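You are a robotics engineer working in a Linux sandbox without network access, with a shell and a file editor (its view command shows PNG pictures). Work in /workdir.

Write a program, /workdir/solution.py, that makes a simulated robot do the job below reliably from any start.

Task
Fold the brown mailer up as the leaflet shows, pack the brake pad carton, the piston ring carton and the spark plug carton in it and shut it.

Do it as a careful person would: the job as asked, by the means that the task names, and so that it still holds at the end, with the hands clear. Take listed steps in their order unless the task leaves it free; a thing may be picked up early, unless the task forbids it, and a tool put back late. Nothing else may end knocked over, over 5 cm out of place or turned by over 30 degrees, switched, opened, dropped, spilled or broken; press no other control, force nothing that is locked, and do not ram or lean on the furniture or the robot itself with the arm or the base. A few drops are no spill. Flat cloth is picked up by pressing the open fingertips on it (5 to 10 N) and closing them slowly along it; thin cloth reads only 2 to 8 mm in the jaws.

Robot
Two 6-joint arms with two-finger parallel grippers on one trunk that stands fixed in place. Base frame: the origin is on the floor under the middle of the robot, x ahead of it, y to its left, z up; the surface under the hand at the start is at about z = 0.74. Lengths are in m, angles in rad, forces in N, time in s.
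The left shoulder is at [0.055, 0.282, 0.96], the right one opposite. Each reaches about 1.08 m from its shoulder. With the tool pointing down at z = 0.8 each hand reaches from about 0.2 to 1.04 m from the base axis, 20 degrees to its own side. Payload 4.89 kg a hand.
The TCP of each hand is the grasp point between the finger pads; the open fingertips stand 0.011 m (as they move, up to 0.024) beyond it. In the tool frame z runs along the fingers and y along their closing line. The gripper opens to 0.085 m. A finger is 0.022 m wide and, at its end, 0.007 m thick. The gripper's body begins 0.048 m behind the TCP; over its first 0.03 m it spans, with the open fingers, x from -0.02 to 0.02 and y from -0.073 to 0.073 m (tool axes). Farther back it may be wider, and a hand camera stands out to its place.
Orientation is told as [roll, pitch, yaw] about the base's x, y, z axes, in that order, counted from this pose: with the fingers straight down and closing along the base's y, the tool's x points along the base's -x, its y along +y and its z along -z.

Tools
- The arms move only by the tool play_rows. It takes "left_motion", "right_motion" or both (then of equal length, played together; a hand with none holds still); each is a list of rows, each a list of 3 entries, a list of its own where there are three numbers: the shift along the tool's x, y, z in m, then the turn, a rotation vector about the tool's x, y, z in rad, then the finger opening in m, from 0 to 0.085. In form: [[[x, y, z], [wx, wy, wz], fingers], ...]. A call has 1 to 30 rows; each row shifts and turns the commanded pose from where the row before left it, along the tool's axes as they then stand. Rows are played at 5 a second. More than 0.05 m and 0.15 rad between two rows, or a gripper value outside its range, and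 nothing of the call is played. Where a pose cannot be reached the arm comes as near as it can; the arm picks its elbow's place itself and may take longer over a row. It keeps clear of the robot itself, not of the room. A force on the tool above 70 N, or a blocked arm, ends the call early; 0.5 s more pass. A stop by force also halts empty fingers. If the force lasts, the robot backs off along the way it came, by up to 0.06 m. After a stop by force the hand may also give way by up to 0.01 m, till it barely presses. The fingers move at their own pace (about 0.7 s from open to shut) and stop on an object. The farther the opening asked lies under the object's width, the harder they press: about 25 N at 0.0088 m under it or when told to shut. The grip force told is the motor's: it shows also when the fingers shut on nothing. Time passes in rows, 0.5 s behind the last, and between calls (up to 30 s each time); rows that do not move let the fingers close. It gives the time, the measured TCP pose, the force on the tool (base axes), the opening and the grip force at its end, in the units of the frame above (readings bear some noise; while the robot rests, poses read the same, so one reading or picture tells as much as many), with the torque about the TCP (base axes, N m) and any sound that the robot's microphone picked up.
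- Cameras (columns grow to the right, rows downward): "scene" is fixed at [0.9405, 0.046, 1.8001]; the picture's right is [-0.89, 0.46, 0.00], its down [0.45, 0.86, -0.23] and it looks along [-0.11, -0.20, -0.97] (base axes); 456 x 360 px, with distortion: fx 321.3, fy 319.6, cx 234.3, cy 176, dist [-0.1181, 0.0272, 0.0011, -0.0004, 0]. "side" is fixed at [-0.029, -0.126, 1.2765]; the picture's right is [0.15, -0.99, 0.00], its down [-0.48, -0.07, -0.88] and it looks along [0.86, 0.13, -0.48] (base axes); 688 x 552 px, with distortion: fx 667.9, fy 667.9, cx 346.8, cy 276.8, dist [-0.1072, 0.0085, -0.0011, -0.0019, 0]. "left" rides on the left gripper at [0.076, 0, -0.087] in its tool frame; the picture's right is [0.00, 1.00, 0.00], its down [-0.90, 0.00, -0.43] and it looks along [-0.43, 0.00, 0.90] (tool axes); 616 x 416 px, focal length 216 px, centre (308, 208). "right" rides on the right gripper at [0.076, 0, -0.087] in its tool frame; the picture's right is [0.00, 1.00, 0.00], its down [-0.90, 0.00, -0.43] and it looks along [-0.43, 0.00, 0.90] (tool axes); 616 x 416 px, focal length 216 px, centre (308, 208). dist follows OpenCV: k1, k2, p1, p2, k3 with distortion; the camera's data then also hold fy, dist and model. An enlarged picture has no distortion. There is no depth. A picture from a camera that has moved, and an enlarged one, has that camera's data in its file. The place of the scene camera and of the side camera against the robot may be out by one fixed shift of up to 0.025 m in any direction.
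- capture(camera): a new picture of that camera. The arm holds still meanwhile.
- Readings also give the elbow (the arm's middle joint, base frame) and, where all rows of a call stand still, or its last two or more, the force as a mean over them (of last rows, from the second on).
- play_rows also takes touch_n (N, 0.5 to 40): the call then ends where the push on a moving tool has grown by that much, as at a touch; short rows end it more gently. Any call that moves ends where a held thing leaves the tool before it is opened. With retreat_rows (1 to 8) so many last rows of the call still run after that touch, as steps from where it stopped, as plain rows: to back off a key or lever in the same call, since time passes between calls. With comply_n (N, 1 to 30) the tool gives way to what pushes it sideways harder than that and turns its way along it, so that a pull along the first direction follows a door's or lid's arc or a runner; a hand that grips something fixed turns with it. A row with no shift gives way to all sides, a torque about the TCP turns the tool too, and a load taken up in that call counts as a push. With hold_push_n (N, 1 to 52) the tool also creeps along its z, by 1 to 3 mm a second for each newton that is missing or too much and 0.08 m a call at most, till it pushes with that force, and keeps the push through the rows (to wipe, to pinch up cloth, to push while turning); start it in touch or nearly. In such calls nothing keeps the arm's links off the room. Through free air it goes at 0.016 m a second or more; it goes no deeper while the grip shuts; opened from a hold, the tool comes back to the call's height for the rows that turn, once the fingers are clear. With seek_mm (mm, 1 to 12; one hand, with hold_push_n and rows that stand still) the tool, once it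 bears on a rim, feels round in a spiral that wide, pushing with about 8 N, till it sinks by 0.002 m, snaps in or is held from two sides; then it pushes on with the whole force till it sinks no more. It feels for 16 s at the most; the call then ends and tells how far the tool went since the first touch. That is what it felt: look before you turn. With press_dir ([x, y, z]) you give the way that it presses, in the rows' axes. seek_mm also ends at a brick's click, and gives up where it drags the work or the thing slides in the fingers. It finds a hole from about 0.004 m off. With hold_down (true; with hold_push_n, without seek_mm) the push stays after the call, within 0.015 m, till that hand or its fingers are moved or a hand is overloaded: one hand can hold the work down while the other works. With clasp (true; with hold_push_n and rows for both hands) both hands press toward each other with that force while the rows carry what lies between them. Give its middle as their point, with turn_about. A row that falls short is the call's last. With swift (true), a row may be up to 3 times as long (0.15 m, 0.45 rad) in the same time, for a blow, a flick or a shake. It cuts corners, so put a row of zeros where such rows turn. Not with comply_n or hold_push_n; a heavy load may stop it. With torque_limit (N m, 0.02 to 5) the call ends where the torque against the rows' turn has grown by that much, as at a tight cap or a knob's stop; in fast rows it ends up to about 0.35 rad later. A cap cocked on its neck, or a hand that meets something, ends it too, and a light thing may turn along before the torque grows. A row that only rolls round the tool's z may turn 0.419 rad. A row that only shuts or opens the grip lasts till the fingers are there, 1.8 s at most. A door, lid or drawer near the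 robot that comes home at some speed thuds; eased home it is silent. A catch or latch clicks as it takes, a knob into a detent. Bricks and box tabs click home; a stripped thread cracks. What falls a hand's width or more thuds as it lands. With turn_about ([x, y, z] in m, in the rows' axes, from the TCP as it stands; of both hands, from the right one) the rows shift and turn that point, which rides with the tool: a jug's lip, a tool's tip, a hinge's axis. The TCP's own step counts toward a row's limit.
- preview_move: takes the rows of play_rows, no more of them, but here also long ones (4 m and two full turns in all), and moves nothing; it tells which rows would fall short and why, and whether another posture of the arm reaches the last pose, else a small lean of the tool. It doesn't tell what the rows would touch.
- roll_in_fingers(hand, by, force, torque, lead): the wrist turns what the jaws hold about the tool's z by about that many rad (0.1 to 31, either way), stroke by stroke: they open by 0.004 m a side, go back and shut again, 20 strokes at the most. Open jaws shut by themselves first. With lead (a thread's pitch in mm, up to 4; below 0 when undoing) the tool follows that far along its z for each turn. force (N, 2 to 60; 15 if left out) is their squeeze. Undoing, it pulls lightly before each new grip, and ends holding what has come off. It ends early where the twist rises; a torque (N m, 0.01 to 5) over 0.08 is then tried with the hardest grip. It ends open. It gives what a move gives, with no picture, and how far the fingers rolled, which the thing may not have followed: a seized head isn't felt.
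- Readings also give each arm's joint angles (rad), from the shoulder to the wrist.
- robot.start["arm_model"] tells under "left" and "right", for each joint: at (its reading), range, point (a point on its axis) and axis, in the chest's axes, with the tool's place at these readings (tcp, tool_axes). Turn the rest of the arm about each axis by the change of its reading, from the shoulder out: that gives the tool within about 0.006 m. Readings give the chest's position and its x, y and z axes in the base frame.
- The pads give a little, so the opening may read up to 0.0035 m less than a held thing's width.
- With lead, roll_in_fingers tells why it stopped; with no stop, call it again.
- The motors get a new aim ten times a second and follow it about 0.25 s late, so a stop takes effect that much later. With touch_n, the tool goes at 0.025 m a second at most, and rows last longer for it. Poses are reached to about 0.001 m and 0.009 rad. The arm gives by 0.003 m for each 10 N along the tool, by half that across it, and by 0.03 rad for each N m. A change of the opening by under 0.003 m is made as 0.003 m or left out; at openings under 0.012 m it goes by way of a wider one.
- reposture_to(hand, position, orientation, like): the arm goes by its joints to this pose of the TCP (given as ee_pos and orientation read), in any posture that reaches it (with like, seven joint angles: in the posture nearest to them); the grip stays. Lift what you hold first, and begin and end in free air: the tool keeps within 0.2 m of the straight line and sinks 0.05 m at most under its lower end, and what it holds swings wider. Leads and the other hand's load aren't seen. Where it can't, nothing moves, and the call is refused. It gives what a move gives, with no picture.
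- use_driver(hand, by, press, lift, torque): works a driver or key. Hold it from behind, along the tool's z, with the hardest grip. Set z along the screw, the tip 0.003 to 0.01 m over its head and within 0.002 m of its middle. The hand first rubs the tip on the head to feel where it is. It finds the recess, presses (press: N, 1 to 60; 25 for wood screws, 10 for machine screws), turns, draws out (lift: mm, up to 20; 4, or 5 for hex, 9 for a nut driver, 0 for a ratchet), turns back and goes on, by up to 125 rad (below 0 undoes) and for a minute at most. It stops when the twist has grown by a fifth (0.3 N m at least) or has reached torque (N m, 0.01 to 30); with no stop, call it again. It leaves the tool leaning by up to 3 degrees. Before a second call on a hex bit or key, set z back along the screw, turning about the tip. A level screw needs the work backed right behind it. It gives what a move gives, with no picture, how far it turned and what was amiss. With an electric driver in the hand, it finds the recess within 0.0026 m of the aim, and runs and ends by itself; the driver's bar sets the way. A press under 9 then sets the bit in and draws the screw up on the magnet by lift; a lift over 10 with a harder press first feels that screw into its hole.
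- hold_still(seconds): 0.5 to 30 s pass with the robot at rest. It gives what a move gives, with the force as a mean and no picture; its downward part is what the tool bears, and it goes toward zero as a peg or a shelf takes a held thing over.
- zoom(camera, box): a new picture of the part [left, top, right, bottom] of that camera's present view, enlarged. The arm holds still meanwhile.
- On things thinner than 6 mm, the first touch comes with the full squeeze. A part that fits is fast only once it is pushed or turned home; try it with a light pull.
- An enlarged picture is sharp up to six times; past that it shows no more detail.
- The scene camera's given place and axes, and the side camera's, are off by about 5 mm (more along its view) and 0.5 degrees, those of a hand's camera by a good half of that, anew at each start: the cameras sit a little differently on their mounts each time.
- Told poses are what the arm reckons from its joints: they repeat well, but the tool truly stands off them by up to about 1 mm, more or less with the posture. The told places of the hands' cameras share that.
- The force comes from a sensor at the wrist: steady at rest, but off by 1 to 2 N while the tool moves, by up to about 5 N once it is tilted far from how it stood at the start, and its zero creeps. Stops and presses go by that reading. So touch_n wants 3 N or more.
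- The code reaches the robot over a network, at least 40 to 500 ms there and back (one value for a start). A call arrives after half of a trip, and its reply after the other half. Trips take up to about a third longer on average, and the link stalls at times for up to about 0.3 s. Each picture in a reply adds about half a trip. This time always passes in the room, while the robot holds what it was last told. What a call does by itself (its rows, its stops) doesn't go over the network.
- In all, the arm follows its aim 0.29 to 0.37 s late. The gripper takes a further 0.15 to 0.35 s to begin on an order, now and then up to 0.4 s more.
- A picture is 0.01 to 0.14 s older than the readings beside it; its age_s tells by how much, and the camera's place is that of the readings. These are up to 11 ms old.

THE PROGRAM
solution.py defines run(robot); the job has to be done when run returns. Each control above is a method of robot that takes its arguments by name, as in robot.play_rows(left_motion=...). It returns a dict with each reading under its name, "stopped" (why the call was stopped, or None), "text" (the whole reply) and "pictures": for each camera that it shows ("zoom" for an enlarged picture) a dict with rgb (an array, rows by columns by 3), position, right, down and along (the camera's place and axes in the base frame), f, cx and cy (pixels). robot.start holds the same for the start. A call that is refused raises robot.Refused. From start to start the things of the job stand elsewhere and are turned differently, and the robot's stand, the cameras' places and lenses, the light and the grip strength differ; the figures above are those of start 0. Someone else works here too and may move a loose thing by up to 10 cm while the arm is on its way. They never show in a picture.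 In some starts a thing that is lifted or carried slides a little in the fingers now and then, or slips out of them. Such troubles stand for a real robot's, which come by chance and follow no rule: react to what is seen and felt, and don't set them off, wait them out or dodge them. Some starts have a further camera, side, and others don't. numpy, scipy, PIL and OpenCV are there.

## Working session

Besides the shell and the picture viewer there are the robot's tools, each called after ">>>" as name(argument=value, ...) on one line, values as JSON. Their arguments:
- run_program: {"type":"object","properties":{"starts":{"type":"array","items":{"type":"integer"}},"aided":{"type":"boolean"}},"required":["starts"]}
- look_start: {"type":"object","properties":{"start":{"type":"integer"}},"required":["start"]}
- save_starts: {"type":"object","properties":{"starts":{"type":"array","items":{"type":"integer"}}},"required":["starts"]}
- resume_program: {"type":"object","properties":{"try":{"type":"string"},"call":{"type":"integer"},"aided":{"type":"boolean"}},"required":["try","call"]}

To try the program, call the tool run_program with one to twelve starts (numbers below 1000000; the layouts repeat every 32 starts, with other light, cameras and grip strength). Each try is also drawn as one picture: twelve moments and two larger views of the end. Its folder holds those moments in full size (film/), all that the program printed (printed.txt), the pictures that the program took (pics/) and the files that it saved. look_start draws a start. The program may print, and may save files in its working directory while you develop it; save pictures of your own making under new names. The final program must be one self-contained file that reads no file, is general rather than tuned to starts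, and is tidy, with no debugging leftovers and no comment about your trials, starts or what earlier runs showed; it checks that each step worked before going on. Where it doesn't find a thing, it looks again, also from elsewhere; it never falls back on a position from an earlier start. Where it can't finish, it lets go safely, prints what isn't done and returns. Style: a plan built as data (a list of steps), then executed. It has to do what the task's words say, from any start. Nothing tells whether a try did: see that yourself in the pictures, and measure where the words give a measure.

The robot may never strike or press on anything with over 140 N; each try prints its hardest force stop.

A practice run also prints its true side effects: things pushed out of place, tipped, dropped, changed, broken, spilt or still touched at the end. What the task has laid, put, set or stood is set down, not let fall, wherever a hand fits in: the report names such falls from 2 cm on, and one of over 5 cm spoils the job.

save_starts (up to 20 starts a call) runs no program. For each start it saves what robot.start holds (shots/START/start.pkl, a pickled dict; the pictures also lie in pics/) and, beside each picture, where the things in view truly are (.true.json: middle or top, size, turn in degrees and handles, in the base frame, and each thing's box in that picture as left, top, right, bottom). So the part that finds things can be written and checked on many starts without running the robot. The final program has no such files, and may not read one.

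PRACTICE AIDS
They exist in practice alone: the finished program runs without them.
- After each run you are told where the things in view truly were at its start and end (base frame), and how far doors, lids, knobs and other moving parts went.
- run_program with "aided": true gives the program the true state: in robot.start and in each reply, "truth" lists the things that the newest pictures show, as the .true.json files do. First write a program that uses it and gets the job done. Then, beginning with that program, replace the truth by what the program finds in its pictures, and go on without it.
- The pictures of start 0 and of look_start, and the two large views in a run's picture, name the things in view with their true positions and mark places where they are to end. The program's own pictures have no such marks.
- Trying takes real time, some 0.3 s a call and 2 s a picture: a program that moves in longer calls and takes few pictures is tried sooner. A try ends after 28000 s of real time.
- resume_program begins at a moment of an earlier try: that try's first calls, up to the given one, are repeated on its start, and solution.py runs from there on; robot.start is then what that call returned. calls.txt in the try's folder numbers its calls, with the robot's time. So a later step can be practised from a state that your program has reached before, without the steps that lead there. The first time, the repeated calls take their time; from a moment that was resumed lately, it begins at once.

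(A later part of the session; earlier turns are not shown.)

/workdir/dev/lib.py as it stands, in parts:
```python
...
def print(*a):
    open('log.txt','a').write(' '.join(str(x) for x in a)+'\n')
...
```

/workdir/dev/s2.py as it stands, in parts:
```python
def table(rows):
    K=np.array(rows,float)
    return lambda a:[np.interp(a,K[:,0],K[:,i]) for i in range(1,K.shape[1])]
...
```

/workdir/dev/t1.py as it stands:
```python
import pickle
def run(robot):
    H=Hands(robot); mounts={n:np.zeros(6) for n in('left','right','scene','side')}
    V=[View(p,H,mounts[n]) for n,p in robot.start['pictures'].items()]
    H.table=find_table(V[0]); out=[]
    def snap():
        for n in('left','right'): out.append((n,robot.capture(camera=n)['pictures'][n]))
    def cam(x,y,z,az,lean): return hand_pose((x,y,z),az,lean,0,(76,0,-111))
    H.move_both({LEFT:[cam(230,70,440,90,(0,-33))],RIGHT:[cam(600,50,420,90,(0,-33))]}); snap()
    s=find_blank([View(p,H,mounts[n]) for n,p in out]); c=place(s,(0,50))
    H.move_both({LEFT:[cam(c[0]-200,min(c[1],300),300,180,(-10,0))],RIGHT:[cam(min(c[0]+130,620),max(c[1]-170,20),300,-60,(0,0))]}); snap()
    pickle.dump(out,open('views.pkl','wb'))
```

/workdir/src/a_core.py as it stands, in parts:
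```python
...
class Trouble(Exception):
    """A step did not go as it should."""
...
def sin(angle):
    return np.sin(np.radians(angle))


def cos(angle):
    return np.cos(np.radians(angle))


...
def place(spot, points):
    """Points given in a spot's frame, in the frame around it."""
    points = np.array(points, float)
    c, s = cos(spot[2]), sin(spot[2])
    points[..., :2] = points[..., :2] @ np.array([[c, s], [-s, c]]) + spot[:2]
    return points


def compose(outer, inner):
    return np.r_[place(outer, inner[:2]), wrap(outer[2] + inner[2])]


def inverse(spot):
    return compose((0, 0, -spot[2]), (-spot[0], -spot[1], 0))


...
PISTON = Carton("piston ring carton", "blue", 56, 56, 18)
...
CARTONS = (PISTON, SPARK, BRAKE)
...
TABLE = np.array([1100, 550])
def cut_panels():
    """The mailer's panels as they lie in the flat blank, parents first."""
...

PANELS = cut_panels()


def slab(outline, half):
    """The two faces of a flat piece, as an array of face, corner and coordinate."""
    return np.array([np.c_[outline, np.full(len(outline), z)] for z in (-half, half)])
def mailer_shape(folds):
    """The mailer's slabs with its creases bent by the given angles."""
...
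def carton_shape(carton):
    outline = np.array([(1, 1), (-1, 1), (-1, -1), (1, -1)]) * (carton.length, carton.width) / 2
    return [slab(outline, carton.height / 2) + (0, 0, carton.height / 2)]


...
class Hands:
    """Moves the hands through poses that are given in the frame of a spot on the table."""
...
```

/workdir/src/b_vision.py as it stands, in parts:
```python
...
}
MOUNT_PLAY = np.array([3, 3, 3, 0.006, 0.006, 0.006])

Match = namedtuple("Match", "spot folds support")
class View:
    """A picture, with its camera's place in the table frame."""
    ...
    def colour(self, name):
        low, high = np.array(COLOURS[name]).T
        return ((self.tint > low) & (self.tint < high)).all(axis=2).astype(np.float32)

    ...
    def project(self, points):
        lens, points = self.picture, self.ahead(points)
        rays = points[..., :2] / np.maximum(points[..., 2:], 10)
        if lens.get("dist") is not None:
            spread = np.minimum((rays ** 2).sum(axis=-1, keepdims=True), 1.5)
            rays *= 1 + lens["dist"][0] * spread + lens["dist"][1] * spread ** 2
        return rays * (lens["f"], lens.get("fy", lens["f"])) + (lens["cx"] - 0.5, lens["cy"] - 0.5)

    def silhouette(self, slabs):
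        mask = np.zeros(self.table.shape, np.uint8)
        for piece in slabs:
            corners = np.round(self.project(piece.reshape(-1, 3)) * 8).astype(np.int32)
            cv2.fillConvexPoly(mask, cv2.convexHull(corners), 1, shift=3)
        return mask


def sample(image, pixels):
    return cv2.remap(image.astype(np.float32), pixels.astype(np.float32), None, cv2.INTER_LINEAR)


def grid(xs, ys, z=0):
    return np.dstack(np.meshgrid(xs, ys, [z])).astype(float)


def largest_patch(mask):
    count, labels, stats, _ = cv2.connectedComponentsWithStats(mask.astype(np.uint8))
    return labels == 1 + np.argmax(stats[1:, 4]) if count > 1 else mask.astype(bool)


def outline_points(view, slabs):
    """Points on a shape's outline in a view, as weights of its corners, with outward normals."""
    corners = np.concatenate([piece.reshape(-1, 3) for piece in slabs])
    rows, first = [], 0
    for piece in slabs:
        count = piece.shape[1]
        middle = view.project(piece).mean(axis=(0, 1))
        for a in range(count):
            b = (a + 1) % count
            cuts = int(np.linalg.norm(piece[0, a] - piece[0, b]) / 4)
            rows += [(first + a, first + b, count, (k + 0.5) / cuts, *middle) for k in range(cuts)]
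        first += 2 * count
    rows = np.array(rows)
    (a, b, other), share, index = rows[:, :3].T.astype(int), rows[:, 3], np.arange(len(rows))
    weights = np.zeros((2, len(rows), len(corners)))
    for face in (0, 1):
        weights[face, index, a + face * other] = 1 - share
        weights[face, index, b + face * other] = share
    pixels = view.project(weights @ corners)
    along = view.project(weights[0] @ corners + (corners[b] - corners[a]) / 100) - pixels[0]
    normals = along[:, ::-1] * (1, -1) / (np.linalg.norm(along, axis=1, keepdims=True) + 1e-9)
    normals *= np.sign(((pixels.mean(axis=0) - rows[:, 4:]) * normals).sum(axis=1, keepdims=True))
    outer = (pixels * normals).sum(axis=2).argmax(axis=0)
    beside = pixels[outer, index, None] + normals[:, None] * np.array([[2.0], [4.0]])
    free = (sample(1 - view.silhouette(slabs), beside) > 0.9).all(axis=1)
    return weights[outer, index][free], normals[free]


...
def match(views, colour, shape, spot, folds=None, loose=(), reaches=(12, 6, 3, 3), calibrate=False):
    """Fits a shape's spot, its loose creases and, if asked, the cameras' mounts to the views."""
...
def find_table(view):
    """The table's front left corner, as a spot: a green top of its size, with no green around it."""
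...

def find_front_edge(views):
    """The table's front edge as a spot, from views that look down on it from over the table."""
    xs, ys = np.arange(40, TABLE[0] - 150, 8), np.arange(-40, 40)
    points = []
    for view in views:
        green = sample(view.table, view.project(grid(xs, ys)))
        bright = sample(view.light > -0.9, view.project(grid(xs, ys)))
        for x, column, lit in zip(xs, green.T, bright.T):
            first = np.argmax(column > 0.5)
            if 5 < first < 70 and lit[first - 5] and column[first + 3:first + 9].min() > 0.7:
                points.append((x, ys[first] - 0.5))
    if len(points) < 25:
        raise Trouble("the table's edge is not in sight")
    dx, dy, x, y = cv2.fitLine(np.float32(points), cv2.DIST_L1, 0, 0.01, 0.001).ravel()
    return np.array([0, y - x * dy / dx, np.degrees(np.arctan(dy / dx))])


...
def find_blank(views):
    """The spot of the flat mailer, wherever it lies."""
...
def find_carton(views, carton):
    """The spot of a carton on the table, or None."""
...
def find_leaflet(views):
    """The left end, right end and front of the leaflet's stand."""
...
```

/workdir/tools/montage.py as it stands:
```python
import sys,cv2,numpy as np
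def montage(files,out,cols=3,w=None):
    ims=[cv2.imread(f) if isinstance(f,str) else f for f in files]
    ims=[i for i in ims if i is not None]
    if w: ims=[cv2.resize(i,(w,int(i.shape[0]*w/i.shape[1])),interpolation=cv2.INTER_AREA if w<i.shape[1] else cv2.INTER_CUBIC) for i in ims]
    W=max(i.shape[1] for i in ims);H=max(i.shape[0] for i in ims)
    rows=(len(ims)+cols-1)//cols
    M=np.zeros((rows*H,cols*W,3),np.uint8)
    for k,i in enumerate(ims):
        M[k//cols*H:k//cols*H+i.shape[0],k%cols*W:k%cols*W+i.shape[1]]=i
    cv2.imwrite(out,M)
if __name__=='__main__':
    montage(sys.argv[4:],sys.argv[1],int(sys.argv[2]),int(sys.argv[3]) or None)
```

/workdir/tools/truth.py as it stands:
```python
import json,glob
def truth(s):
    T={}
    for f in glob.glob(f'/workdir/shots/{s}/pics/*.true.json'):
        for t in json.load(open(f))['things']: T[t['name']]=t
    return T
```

```bash
cd /workdir; ls runs | tail -12; ls runs/043*/ runs/043*/pics
```

```text
043_start10
043_start14
043_start19
043_start2
043_start20
043_start21
043_start25
043_start27
043_start30
043_start6
043_start7
043_start8
runs/043_start10/:
calls.txt
film
film.png
pics
printed.txt
solution.py
views.pkl

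runs/043_start10/pics:
000_left.json
000_left.png
000_right.json
000_right.png
000_scene.json
000_scene.png
000_side.json
000_side.png
002_left.json
002_left.png
003_right.json
003_right.png
007_left.json
007_left.png
008_right.json
008_right.png

runs/043_start14/:
calls.txt
film
film.png
pics
printed.txt
solution.py
views.pkl

runs/043_start14/pics:
000_left.json
000_left.png
000_right.json
000_right.png
000_scene.json
000_scene.png
000_side.json
000_side.png
002_left.json
002_left.png
003_right.json
003_right.png
007_left.json
007_left.png
008_right.json
008_right.png

runs/043_start19/:
calls.txt
film
film.png
pics
printed.txt
solution.py
views.pkl

runs/043_start19/pics:
000_left.json
000_left.png
000_right.json
000_right.png
000_scene.json
000_scene.png
000_side.json
000_side.png
002_left.json
002_left.png
003_right.json
003_right.png
007_left.json
007_left.png
008_right.json
008_right.png

runs/043_start2/:
calls.txt
film
film.png
pics
printed.txt
solution.py
views.pkl

runs/043_start2/pics:
000_left.json
000_left.png
000_right.json
000_right.png
000_scene.json
000_scene.png
000_side.json
000_side.png
002_left.json
002_left.png
003_right.json
003_right.png
007_left.json
007_left.png
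008_right.json
008_right.png

runs/043_start20/:
calls.txt
film
film.png
pics
printed.txt
solution.py
views.pkl

runs/043_start20/pics:
000_left.json
000_left.png
000_right.json
000_right.png
000_scene.json
000_scene.png
000_side.json
000_side.png
002_left.json
002_left.png
003_right.json
003_right.png
006_left.json
006_left.png
007_right.json
007_right.png

runs/043_start21/:
calls.txt
film
film.png
pics
printed.txt
solution.py
views.pkl

runs/043_start21/pics:
000_left.json
000_left.png
000_right.json
000_right.png
000_scene.json
000_scene.png
000_side.json
000_side.png
002_left.json
002_left.png
003_right.json
003_right.png
006_left.json
006_left.png
007_right.json
007_right.png

runs/043_start25/:
calls.txt
film
film.png
pics
printed.txt
solution.py
views.pkl

runs/043_start25/pics:
000_left.json
000_left.png
000_right.json
000_right.png
000_scene.json
000_scene.png
000_side.json
000_side.png
002_left.json
002_left.png
004_right.json
004_right.png
007_left.json
007_left.png
008_right.json
008_right.png

runs/043_start27/:
calls.txt
film
film.png
pics
printed.txt
solution.py
views.pkl

runs/043_start27/pics:
000_left.json
000_left.png
000_right.json
000_right.png
000_scene.json
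000_scene.png
000_side.json
000_side.png
002_left.json
002_left.png
003_right.json
003_right.png
006_left.json
006_left.png
007_right.json
007_right.png

runs/043_start30/:
calls.txt
film
film.png
pics
printed.txt
solution.py
views.pkl

runs/043_start30/pics:
000_left.json
000_left.png
000_right.json
000_right.png
000_scene.json
000_scene.png
000_side.json
000_side.png
002_left.json
002_left.png
003_right.json
003_right.png
006_left.json
006_left.png
007_right.json
007_right.png

runs/043_start6/:
calls.txt
film
film.png
pics
printed.txt
solution.py
views.pkl

runs/043_start6/pics:
000_left.json
000_left.png
000_right.json
000_right.png
000_scene.json
000_scene.png
000_side.json
000_side.png
002_left.json
002_left.png
003_right.json
003_right.png
007_left.json
007_left.png
008_right.json
008_right.png

runs/043_start7/:
calls.txt
film
film.png
pics
printed.txt
solution.py
views.pkl

runs/043_start7/pics:
000_left.json
000_left.png
000_right.json
000_right.png
000_scene.json
000_scene.png
000_side.json
000_side.png
002_left.json
002_left.png
003_right.json
003_right.png
006_left.json
006_left.png
007_right.json
007_right.png

runs/043_start8/:
calls.txt
film
film.png
pics
printed.txt
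solution.py
views.pkl

runs/043_start8/pics:
000_left.json
000_left.png
000_right.json
000_right.png
000_scene.json
000_scene.png
000_side.json
000_side.png
002_left.json
002_left.png
003_right.json
003_right.png
006_left.json
006_left.png
007_right.json
007_right.png
```

```bash
cd /workdir
for d in runs/043_*; do echo -n "$(stat -c %y $d/views.pkl | cut -c15-19) "; done; echo
cat > tools/t_surv.py <<'E'
import sys,pickle,time,types,glob; sys.path[:0]=['/workdir','/workdir/tools']
exec(open('/workdir/src/a_core.py').read()+open('/workdir/src/b_vision.py').read())
from truth import truth
from montage import montage
np.set_printoptions(precision=1,suppress=True,linewidth=200)
ims=[]
for f in sorted(glob.glob('runs/043_*/views.pkl')):
    i=int(f.split('start')[1].split('/')[0]); T=truth(i); t=time.time()
    d=pickle.load(open(f'shots/{i}/start.pkl','rb')); H=Hands(types.SimpleNamespace(start=d))
    H.table=find_table(View(d['pictures']['scene'],H,np.zeros(6))); M={n:np.zeros(6) for n in('left','right')}
    V=[View(p,H,M[n]) for n,p in pickle.load(open(f,'rb'))]
    def err(s,n,m=360):
        if s is None: return None
        b=compose(H.table,s); return np.r_[b[:2]-np.array(T[n]['centre'][:2])*1000,(b[2]-T[n]['yaw']+m/2)%m-m/2]
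    s=find_blank(V[:2]); fit=match(V,'card',mailer_shape,s,calibrate=True)
    o=[err(s,'brown mailer'),err(fit.spot,'brown mailer'),fit.support]+[err(find_carton(V,c),c.name,90 if c is PISTON else 180) for c in CARTONS]
    H.table=compose(H.table,find_front_edge(V))
    print(i,*o,place((0,0,45),place(H.table,(400,0))),round(H.table[2],2),find_leaflet(V),round(time.time()-t,1))
    if i in(10,27): ims+=[v.picture['rgb'][:,:,::-1] for v in V]; print(M['left']*[1,1,1,57,57,57],M['right']*[1,1,1,57,57,57])
montage(ims,'tmp/m.png',4,400)
E
python3 tools/t_surv.py
```

```text
08:20 07:44 07:10 07:39 08:18 07:11 08:21 07:45 08:12 07:07 07:45 07:09 
10 [-1.   1.   0.1] [-0.4  0.2 -0.1] 1170 [-0.6  0.5  0.4] [-2.8  0.3 -0.6] [-0.2  1.3  0.8] [540.  199.6] -44.88 [ 632. 1096.  341.] 2.4
[-0.5  0.6  1.2 -0.3  0.2  0. ] [-1.9 -0.9 -3.8  0.1  0.1 -0.1]
14 [ 1.2 -2.  -0.2] [-0.9 -0.1  0.1] 1079 [-0.8  0.2  0.9] [-3.2  0.7  4.2] [-0.4 -0.5  0.5] [530.  299.5] -45.0 [ 628. 1096.  281.] 2.2
19 [-2.9 -0.7  0.5] [-1.2 -0.4  0.4] 1160 [-1.6  0.7  0.3] [ 2.1 -1.3  0.6] [0.7 0.5 1.5] [530.  198.5] -45.0 [ 604. 1096.  285.] 2.2
2 [ 0.2  0.2 -0.2] [ 0.3  0.4 -0.4] 1141 [0.4 2.1 0.8] [-1.9 -0.4  0. ] [-0.6  1.7  0.3] [517.9 301.1] -45.15 [ 640. 1096.  313.] 2.1
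20 [-2.2  0.4 -0. ] [-0.3 -0.3  0. ] 999 [-1.5  0.6  0.2] [0.8 1.6 0.6] [1.  0.3 0.7] [600. 250.] -45.08 [ 620. 1096.  341.] 2.2
21 [2.5 0.5 0.4] [-0.2  1.5  0.5] 1004 [-1.2  1.1 -0.3] [-1.6  0.4  2.8] [0.4 0.9 0.9] [650.  250.5] -45.0 [ 616. 1096.  325.] 2.2
25 [2.4 1.5 0.2] [ 0.6 -0.2  0.2] 1045 [ 1.2  0.1 -0.1] [1.2 2.8 0.4] [ 0.   0.2 -0.2] [660. 251.] -45.09 [ 592. 1092.  337.] 2.2
27 [3.9 3.8 0.1] [ 1.   0.8 -0. ] 1120 [0.3 0.4 0.7] [-2.4  2.   1.1] [1.2 1.  0.1] [640.  251.6] -45.13 [ 652. 1096.  313.] 2.2
[-0.1 -1.6  0.8  0.2  0.1 -0.2] [ 1.5 -1.4  1.3  0.3 -0.2  0.1]
30 [-1.2  2.  -0.8] [ 0.8  0.3 -0.6] 1105 [ 1.5  1.1 -0.3] [ 1.1 -0.   2.7] [0.6 1.4 0.4] [550.  350.5] -45.0 [ 620. 1096.  301.] 2.1
6 [-4.3  1.4  0.6] [0.1 0.4 0.5] 960 [-0.4  0.8  0.3] [0.8 0.5 2.8] [0.7 0.4 0.3] [570.  250.5] -45.0 [ 688. 1096.  317.] 2.3
7 [0.6 0.2 0.7] [-0.8  0.6  0.4] 1155 [-1.9  1.8 -0. ] [-0.1 -0.2  1.1] [-0.6  0.4  0.2] [636.6 249.9] -45.1 [ 616. 1096.  341.] 2.2
8 [ 1.9 -2.4  0.3] [-0.1  0.4  0.4] 1160 [-0.4  2.3  0. ] [0.9 4.1 1.3] [ 1.1 -0.3  1. ] [600.  301.5] -45.0 [ 596. 1096.  309.] 2.2
```

View /workdir/tmp/m.png

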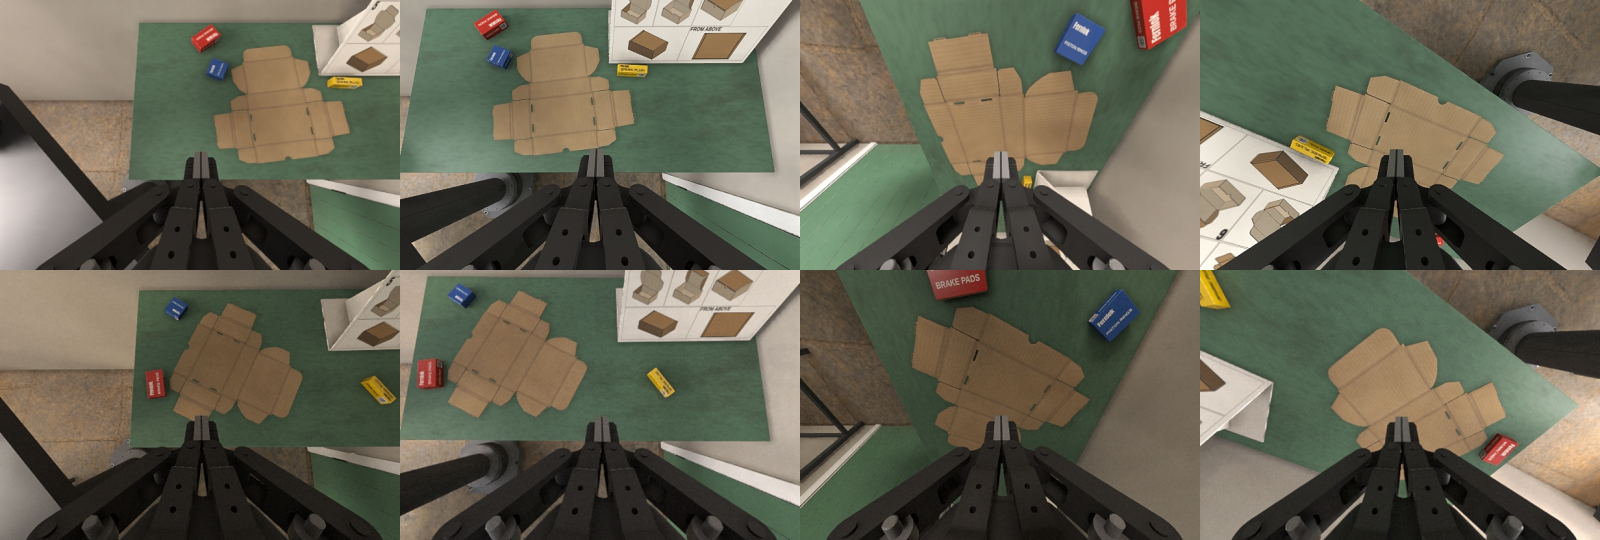

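```bash
cd /workdir
cat dev/e7.py dev/e9.py; for r in 024 029 030; do sed -n '/^def run/,$p' runs/${r}_start4/solution.py; done; cat runs/037_start4/log.txt | cut -c1-150
```

```text
def run(robot):
    g=Rig(robot); g.frame_truth(); g.wait(.5); g.sync(*H)
    back_wall(g,200-(g.o[0]+g.o[1])*.7071); g.frame_truth()
    front_wall(g); g.frame_truth(); ears(g,1); g.frame_truth()
    g.look('side','a',(0,0,50),220)
    grip_front(g); g.frame_truth(); ears(g,-1)
    g.go(left=[Wside(-1,245,60,50,0,-10),Wside(-1,240,10,50,0,-10)],right=[Gfront(68,20),Gfront(68,42)])
    g.go(left=[Wside(-1,194,10,50,0,-10),None],v=15)
    g.look('side','b',(0,0,50),260)
    g.go(left=[flap(-1,20,-10),flap(-1,28),None],right=[Gfront(72,0),Gfront(88,0),None],v=12)
    side_wall(g,-1)
def run(robot):
    g=Rig(robot); g.frame_truth(); g.g['left']=70
    grip_front(g); g.frame_truth(); ears(g,-1,63,72,172)
    q=Gfront(72); c=np.array([98.3,0,0])
    g.go(left=[Wside(-1,245,70,50,0),Wside(-1,240,10,50,0)],right=[None,turned(q,'y',8,c)])
    g.go(left=[Wside(-1,194,10,50,0),None],v=15)
    g.go(left=[flap(-1,20),flap(-1,32),None],right=[None,q,None],v=10)
    g.go(left=[flap(-1,a) for a in(45,60,75,92)]+[None],right=[Gfront(85)],v=15)
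    g.go(left=[flap(-1,a) for a in(75,60,45,30,22)],right=[None]*4+[q],v=25)
    g.go(right=[gp(q,40)])
    g.go(right=[sh(Gfront(72,70,40),[0,-25,0])]); g.frame_truth()
    ear_press(g)
    g.go(left=[flap(-1,a) for a in (28,40,52,64,76,88)]+[None],v=20)
    roll(g,-1)
    g.look('side','a',(0,0,50),200)
    q=gp(U(-1,10,16),0); g.go(left=[gp(q,25)]); g.go(left=[q]); c=np.array([-100.,0,0])
    g.free('right',50)
    g.go(right=[Wside(1,200,110,30,0),Wside(1,245,70,50,0),Wside(1,240,10,50,0)],left=[None,None,turned(q,'y',-8,c)])
    g.go(right=[Wside(1,194,10,50,0),None],v=15)
    g.go(right=[flap(1,20),flap(1,32),None],left=[None,q,None],v=10)
    g.go(right=[flap(1,a) for a in(45,60,75,88)]+[None],v=15)
    roll(g,1)
    g.look('side','b',(0,0,50),200)
    g.go(left=[gp(q,30)]); g.go(left=[up(gp(q,30),80)],right=[up(g.at('right'),80)]); g.go(left=pose([-200,0,150],-90),right=pose([200,0,150],-90)); g.wait(1)
    g.look('side','c',(0,0,50),200); print(g.angles(True))
def run(robot):
    g=Rig(robot); g.frame_truth(); g.wait(.5); g.sync(*H)
    back_wall(g,200-(g.o[0]+g.o[1])*.7071); g.frame_truth()
    front_wall(g); g.frame_truth(); ears(g,1); g.frame_truth()
    g.look('side','a',(0,0,50),220)
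    grip_front(g); g.frame_truth(); ears(g,-1)
    g.go(left=[Wside(-1,245,60,50,0,-10),Wside(-1,240,10,50,0,-10)],right=[Gfront(68,20),Gfront(68,42)])
    g.go(left=[Wside(-1,194,10,50,0,-10),None],v=15)
    g.look('side','b',(0,0,50),260)
    g.go(left=[flap(-1,20,-10),flap(-1,28),None],right=[Gfront(72,0),Gfront(88,0),None],v=12)
    side_wall(g,-1)
def run(robot):
    g=Rig(robot); g.frame_truth(); g.g['left']=70
    ears(g,1,66,70,172); g.frame_truth(); grip_front(g); g.frame_truth(); ears(g,-1,63,72,172)
    q=Gfront(72); c=np.array([98.3,0,0])
    g.go(left=[Wside(-1,245,70,50,0),Wside(-1,240,10,50,0)],right=[None,turned(q,'y',8,c)])
    g.go(left=[Wside(-1,194,10,50,0),None],v=15)
    g.go(left=[flap(-1,20),flap(-1,32),None],right=[None,q,None],v=10)
    g.go(left=[flap(-1,a) for a in(45,60,75,92)]+[None],right=[Gfront(85)],v=15)
    g.go(left=[flap(-1,a) for a in(75,60,45,30,22)],right=[None]*4+[q],v=25)
    g.go(right=[gp(q,40)])
    g.go(right=[Gfront(72,70,40)]); g.frame_truth()
    ear_press(g)
    g.go(left=[flap(-1,a) for a in (28,40,52,64,76,88)]+[None],v=20)
    roll(g,-1)
    g.look('side','a',(0,0,50),200)
    q=gp(U(-1,10,16),0); g.go(left=[gp(q,25)]); g.go(left=[q]); c=np.array([-100.,0,0])
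    g.free('right',50)
    g.go(right=[Wside(1,200,110,30,0),Wside(1,245,70,50,0),Wside(1,240,10,50,0)],left=[None,None,turned(q,'y',-8,c)])
    g.go(right=[Wside(1,194,10,50,0),None],v=15)
    g.go(right=[flap(1,20),flap(1,32),None],left=[None,q,None],v=10)
    g.go(right=[flap(1,a) for a in(45,60,75,88)]+[None],v=15)
    roll(g,1)
    g.look('side','b',(0,0,50),200)
    g.go(left=[gp(q,30)]); g.go(left=[up(gp(q,30),80)],right=[up(g.at('right'),80)]); g.go(left=pose([-200,0,150],-90),right=pose([200,0,150],-90)); g.wait(1)
    g.look('side','c',(0,0,50),200); print(g.angles(True))
def run(robot):
    g=Rig(robot); g.frame_truth(); g.g['left']=70
    grip_front(g); g.frame_truth(); ears(g,-1,63,72,172)
    q=Gfront(72); c=np.array([98.3,0,0])
    g.go(left=[Wside(-1,245,70,50,0),Wside(-1,240,10,50,0)],right=[None,turned(q,'y',8,c)])
    g.go(left=[Wside(-1,194,10,50,0),None],v=15)
    g.go(left=[flap(-1,20),flap(-1,32),None],right=[None,q,None],v=10)
    g.go(left=[flap(-1,a) for a in(45,60,75,92)]+[None],right=[Gfront(85)],v=15)
    g.go(left=[flap(-1,a) for a in(75,60,45,30,22)],right=[None]*4+[q],v=25)
    g.go(right=[gp(q,40)])
    g.go(right=[sh(Gfront(72,70,40),[0,-25,0])]); g.frame_truth()
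    ear_press(g)
    g.go(left=[flap(-1,a) for a in (28,40,52,64,76,88)]+[None],v=20)
    roll(g,-1)
    g.look('side','a',(0,0,50),200)
    q=gp(U(-1,10,16),0); g.go(left=[gp(q,25)]); g.go(left=[q]); c=np.array([-100.,0,0])
    g.free('right',50)
    g.go(right=[Wside(1,200,110,30,0),Wside(1,245,70,50,0),Wside(1,240,10,50,0)],left=[None,None,turned(q,'y',-8,c)])
    g.go(right=[Wside(1,194,10,50,0),None],v=15)
    g.go(right=[flap(1,20),flap(1,32),None],left=[None,q,None],v=10)
    g.go(right=[flap(1,a) for a in(45,60,75,88)]+[None],v=15)
    roll(g,1)
    g.look('side','b',(0,0,50),200)
    g.go(left=[gp(q,30)]); g.go(left=[up(gp(q,30),80)],right=[up(g.at('right'),80)]); g.go(left=pose([-200,0,150],-90),right=pose([200,0,150],-90)); g.wait(1)
    g.look('side','c',(0,0,50),200); print(g.angles(True))
frame 587.0 -199.0 -46.0
#1 t152 L -94,0,18.3 F -0,-1,2 g35 | LFE=90 RFE=84 LBE=90 RBE=86 LO=89 LT=90 LI=89 LW=9 @(0,0,1) 0
#2 t154 L -94,0,18.4 F -1,1,1 g10 | @(0,0,2) 0
#4 t161 L -97,1,18.8 F -1,0,1 g10 R 240,0,10.1 F -2,-3,3 g0 | F=88 B=88 @(-1,-0,15) 0 tilt8
#5 t163 R 194,-0,10.0 F -2,-3,2 g0 | @(-1,-0,14) 0 tilt8
#6 t165 L -94,0,19.1 F -1,-1,1 g10 R 184,-0,46.0 F -2,-3,2 g0 | RO=26 RT=8 RI=7 @(1,-1,5) 0 tilt1
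#7 t168 R 110,0,97.3 F -1,-3,3 g0 | RFE=88 RBE=88 RO=80 RT=6 RI=5 @(0,0,3) 0 tilt1
#8 t171 R 87,-0,65.2 F 1,-2,4 g58 | RFE=90 RBE=90 RO=90 RT=39 RI=13 @(-1,-1,1) 0
   >> ['stopped in row 10 (right hand): the held thing left the tool; the commanded pose is now the measured one']
#10 t175 R 85,0,14.3 F -0,-0,3 g30 | RT=99 RI=53 @(0,0,2) 0
#11 t177 R 95,0,17.0 F -0,-0,0 g9 | RT=72 RI=108
#12 t178 R 95,0,17.3 F 1,-0,1 g30 | RT=78 RI=102
#13 t180 R 91,-0,60.1 F 1,-0,1 g0 | 
   >> ['heard: click, click']
#14 t182 R 90,0,54.4 F -2,-4,19 g0 ERR-1,0,8 | RT=95 RI=85
#15 t184 R 91,0,70.2 F -1,0,0 g0 | 
#16 t186 L -94,0,18.8 F 0,-0,1 g30 | 
#17 t187 L -95,0,97.6 F -0,-0,1 g30 | 
#18 t189 L -199,1,149.6 F -0,0,1 g0 R 200,-1,149.5 F 1,-0,-0 g0 | 
#19 t191 L -199,1,149.9 F -0,0,1 g0 R 200,-1,149.8 F 1,-0,-0 g0 | 
  pic c 
LFE=90 RFE=90 RBE=90 LO=90 LT=90 LI=90 RO=90 RT=95 RI=85 LW=9
```

```bash
cd /workdir && python3 - <<'E'
exec(open('src/a_core.py').read())
def clear(p,d):
    P=place(np.r_[p,d],[(x,y) for x in np.linspace(-11,11,23) for y in np.linspace(-6.5,6.5,14) if abs(x)==11 or abs(y)==6.5])
    return {n:min(-cv2.pointPolygonTest(np.float32(q.outline),tuple(map(float,a)),True) for a in P) for n,q in PANELS.items() if 'left' not in n}
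for c,d in(((120,119),20),((95,231),35),((163,70),45),((163,-70),-45)):
    best=min((x*cos(d)+y*sin(d),x,y) for x in np.arange(c[0]-8,c[0]+9,.5) for y in np.arange(c[1]-5,c[1]+6,.5) if min(clear((x,y),d).values())>1.1)
    print(d,best[1:],{k:round(v,1) for k,v in clear(best[1:],d).items() if v<8},round(min(clear(np.array(best[1:])+26*np.array([cos(d),sin(d)]),d).values()),1))
E
python3 - <<'E'
s=open('/workdir/src/b_vision.py').read()
a=s.index('def largest_patch'); b=s.index('def outline_points'); s=s[:a]+s[b:]
a=s.index('def find_front_edge')
s=s[:a]+'''def edge_points(views, cells):
    """Where each column of cells first comes onto the table."""
    points = []
    for view in views:
        pixels = view.project(cells)
        green, bright = sample(view.table, pixels), sample(view.light > -0.9, pixels)
        for column, first in enumerate(np.argmax(green > 0.5, axis=0)):
            if 5 < first < len(cells) - 10 and bright[first - 5, column] \\
                    and green[first + 3:first + 9, column].min() > 0.7:
                points.append(cells[first - 1:first + 1, column, :2].mean(axis=0))
    if len(points) < 15:
        raise Trouble("the table's edge is not in sight")
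    return np.float32(points)


def find_corner(views):
    """The table's front left corner more exactly, from views taken over the table."""
    across = np.arange(-60, 60)
    front = edge_points(views, grid(np.arange(60, TABLE[0] - 200, 8), across))
    end = edge_points(views, grid(across, np.arange(60, TABLE[1] - 60, 8)).swapaxes(0, 1))
    dx, dy, x, y = cv2.fitLine(front, cv2.DIST_L1, 0, 0.01, 0.001).ravel()
    edge = np.array([x, y, np.degrees(np.arctan(dy / dx))], float)
    return compose(edge, (np.median(place(inverse(edge), end)[:, 0]), 0, 0))


def find_patches(views, images, z=0, depth=TABLE[1]):
    """Patches over the table that the images mark and no view shows as bare, largest first."""
    cells = grid(np.arange(0, TABLE[0], CELL), np.arange(5, depth, CELL), z)
    pixels = [view.project(cells) for view in views]
    marked = sum(sample(image, at) > 0.5 for image, at in zip(images, pixels))
    bare = sum(sample(view.table, at) > 0.8 for view, at in zip(views, pixels))
    mask = cv2.morphologyEx(((marked > 0) & (bare == 0)).astype(np.uint8), cv2.MORPH_CLOSE, np.ones((3, 3)))
    count, labels = cv2.connectedComponents(cv2.morphologyEx(mask, cv2.MORPH_OPEN, np.ones((3, 3))))
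    return sorted((cells[labels == label][:, :2] for label in range(1, count)), key=len, reverse=True)


def find_blank(views):
    """The spot of the flat mailer, wherever it lies."""
    patches = find_patches(views, [view.colour("card") for view in views])
    if not patches or len(patches[0]) * CELL ** 2 < 30000:
        raise Trouble("the mailer is not in sight")
    seen = patches[0][::len(patches[0]) // 300]
    guesses = [compose(np.r_[seen.mean(axis=0), yaw], np.r_[-BLANK.mean(axis=0), 0]) for yaw in range(0, 360, 12)]
    for spot, _ in product(guesses, range(12)):
        laid = place(spot, BLANK)
        spot[:2] += 3 * (seen - laid[cdist(seen, laid).argmin(axis=1)]).mean(axis=0)
    guesses.sort(key=lambda spot: cdist(seen, place(spot, BLANK)).min(axis=1).mean())
    return max((match(views, "card", mailer_shape, spot) for spot in guesses[:5]), key=lambda fit: fit.support).spot


def find_carton(views, carton):
    """The spot of a carton on the table, or None."""
    best = Match(None, {}, 15)
    for points in find_patches(views, [view.colour(carton.colour) for view in views], carton.height / 2):
        if 0.3 < len(points) * CELL ** 2 / (carton.length * carton.width) < 4:
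            middle, _, yaw = cv2.minAreaRect(points.astype(np.float32))
            fits = [match(views, carton.colour, lambda _: carton_shape(carton), np.r_[middle, yaw + turn],
                          reaches=(16, 8, 4, 4)) for turn in (0, 45, 90, 135)]
            best = max([best, *fits], key=lambda fit: fit.support)
    return best.spot


def find_leaflet(views):
    """The left end, right end and front of the leaflet's stand."""
    paper = [view.colour("grey") * (view.light > 0.15) for view in views]
    patches = find_patches(views, paper, depth=TABLE[1] - 30)
    if not patches or len(patches[0]) * CELL ** 2 < 8000:
        return TABLE[[0, 0, 1]]
    low, high = np.percentile(patches[0], [0.5, 99.5], axis=0)
    return np.array([low[0], high[0], low[1]])


def disagreement(views, fit):
    """The area in mm² where the views show card beside a fitted mailer, or table in its place."""
    cells = place(fit.spot, grid(np.arange(-280, 280, 2), np.arange(-160, 340, 2)))
    on_table = (cells[..., 0] > 10) & (cells[..., 1] > 10)
    slabs = [place(fit.spot, piece) for piece in mailer_shape(fit.folds)]
    areas = []
    for view in views:
        pixels = view.project(cells)
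        covered = sample(view.silhouette(slabs), pixels) > 0.5
        _, labels = cv2.connectedComponents(((sample(view.colour("card"), pixels) > 0.5) & on_table).astype(np.uint8))
        card = (labels > 0) & np.isin(labels, labels[covered])
        wrong = np.where(covered, (sample(view.table, pixels) > 0.5) & on_table, card).astype(np.uint8)
        areas.append(4 * int(cv2.morphologyEx(wrong, cv2.MORPH_OPEN, np.ones((5, 5))).sum()))
    return max(areas)


'''
s=s.replace('MOUNT_PLAY =','CELL = 4\nMOUNT_PLAY =')
open('/workdir/src/b_vision.py','w').write(s)
s=open('/workdir/src/a_core.py').read()
s=s.replace('''PANELS = cut_panels()
''','''PANELS = cut_panels()
BLANK = np.array([point for point in product(range(-210, 211, 14), range(-112, 276, 12))
                  if any(cv2.pointPolygonTest(np.float32(panel.outline), point, False) >= 0
                         for panel in PANELS.values())])
''')
open('/workdir/src/a_core.py','w').write(s)
E
sed -i 's/find_front_edge/find_corner/; s/place(H.table,(400,0))/H.table[:2]/; s/print(i,\*o,/print(i,o[1],[round(float(np.hypot(*e[:2]))) for e in o[3:]],/' tools/t_surv.py; python3 tools/t_surv.py | grep -v '^\['
```

```text
20 (np.float64(120.0), np.float64(121.5)) {'right back ear': 1.3, 'right wing': 1.1} 15.4
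35 (np.float64(97.5), np.float64(232.5)) {'lid': 1.2, 'tuck': 3.3, 'right wing': 1.6} 22.7
45 (np.float64(163.5), np.float64(70.5)) {'right back ear': 1.1, 'right wall': 4.4, 'right rim': 2.4, 'right lining': 1.3} 19.5
-45 (np.float64(163.5), np.float64(-70.5)) {'right front ear': 1.1, 'right wall': 4.4, 'right rim': 2.4, 'right lining': 1.3} 19.5
10 [-0.4  0.2 -0.1] [1, 2, 2] [151.7 198.6] -44.86 [ 620. 1096.  341.] 2.3
14 [-0.9 -0.1  0.1] [1, 3, 1] [151.5 299.5] -45.0 [ 608. 1096.  281.] 2.2
19 [-1.2 -0.4  0.4] [2, 1, 0] [151.5 198.5] -45.0 [ 584. 1096.  285.] 2.2
2 [ 0.3  0.4 -0.4] [2, 1, 1] [151.2 302.1] -45.16 [ 608. 1096.  313.] 2.0
20 [-0.3 -0.3  0. ] [2, 1, 1] [201.3 250.7] -45.09 [ 620. 1096.  341.] 2.1
21 [-0.2  1.5  0.5] [1, 2, 1] [251.5 250.5] -45.0 [ 612. 1096.  325.] 2.1
25 [ 0.6 -0.2  0.2] [1, 1, 0] [252.2 251.7] -45.09 [ 600.  1094.2  337. ] 2.2
27 [ 1.   0.8 -0. ] [0, 3, 2] [252.8 252.6] -45.16 [ 640. 1096.   49.] 2.2
30 [ 0.8  0.3 -0.6] [2, 1, 2] [151.5 350.5] -45.0 [ 616. 1096.  301.] 2.1
6 [0.1 0.4 0.5] [1, 1, 1] [201.5 250.5] -45.0 [ 656. 1096.  317.] 2.2
7 [-0.8  0.6  0.4] [3, 0, 1] [250.2 250.5] -45.09 [ 604. 1096.  341.] 2.1
8 [-0.1  0.4  0.4] [2, 3, 1] [200.5 301.5] -45.0 [ 596. 1096.  309.] 2.1
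```

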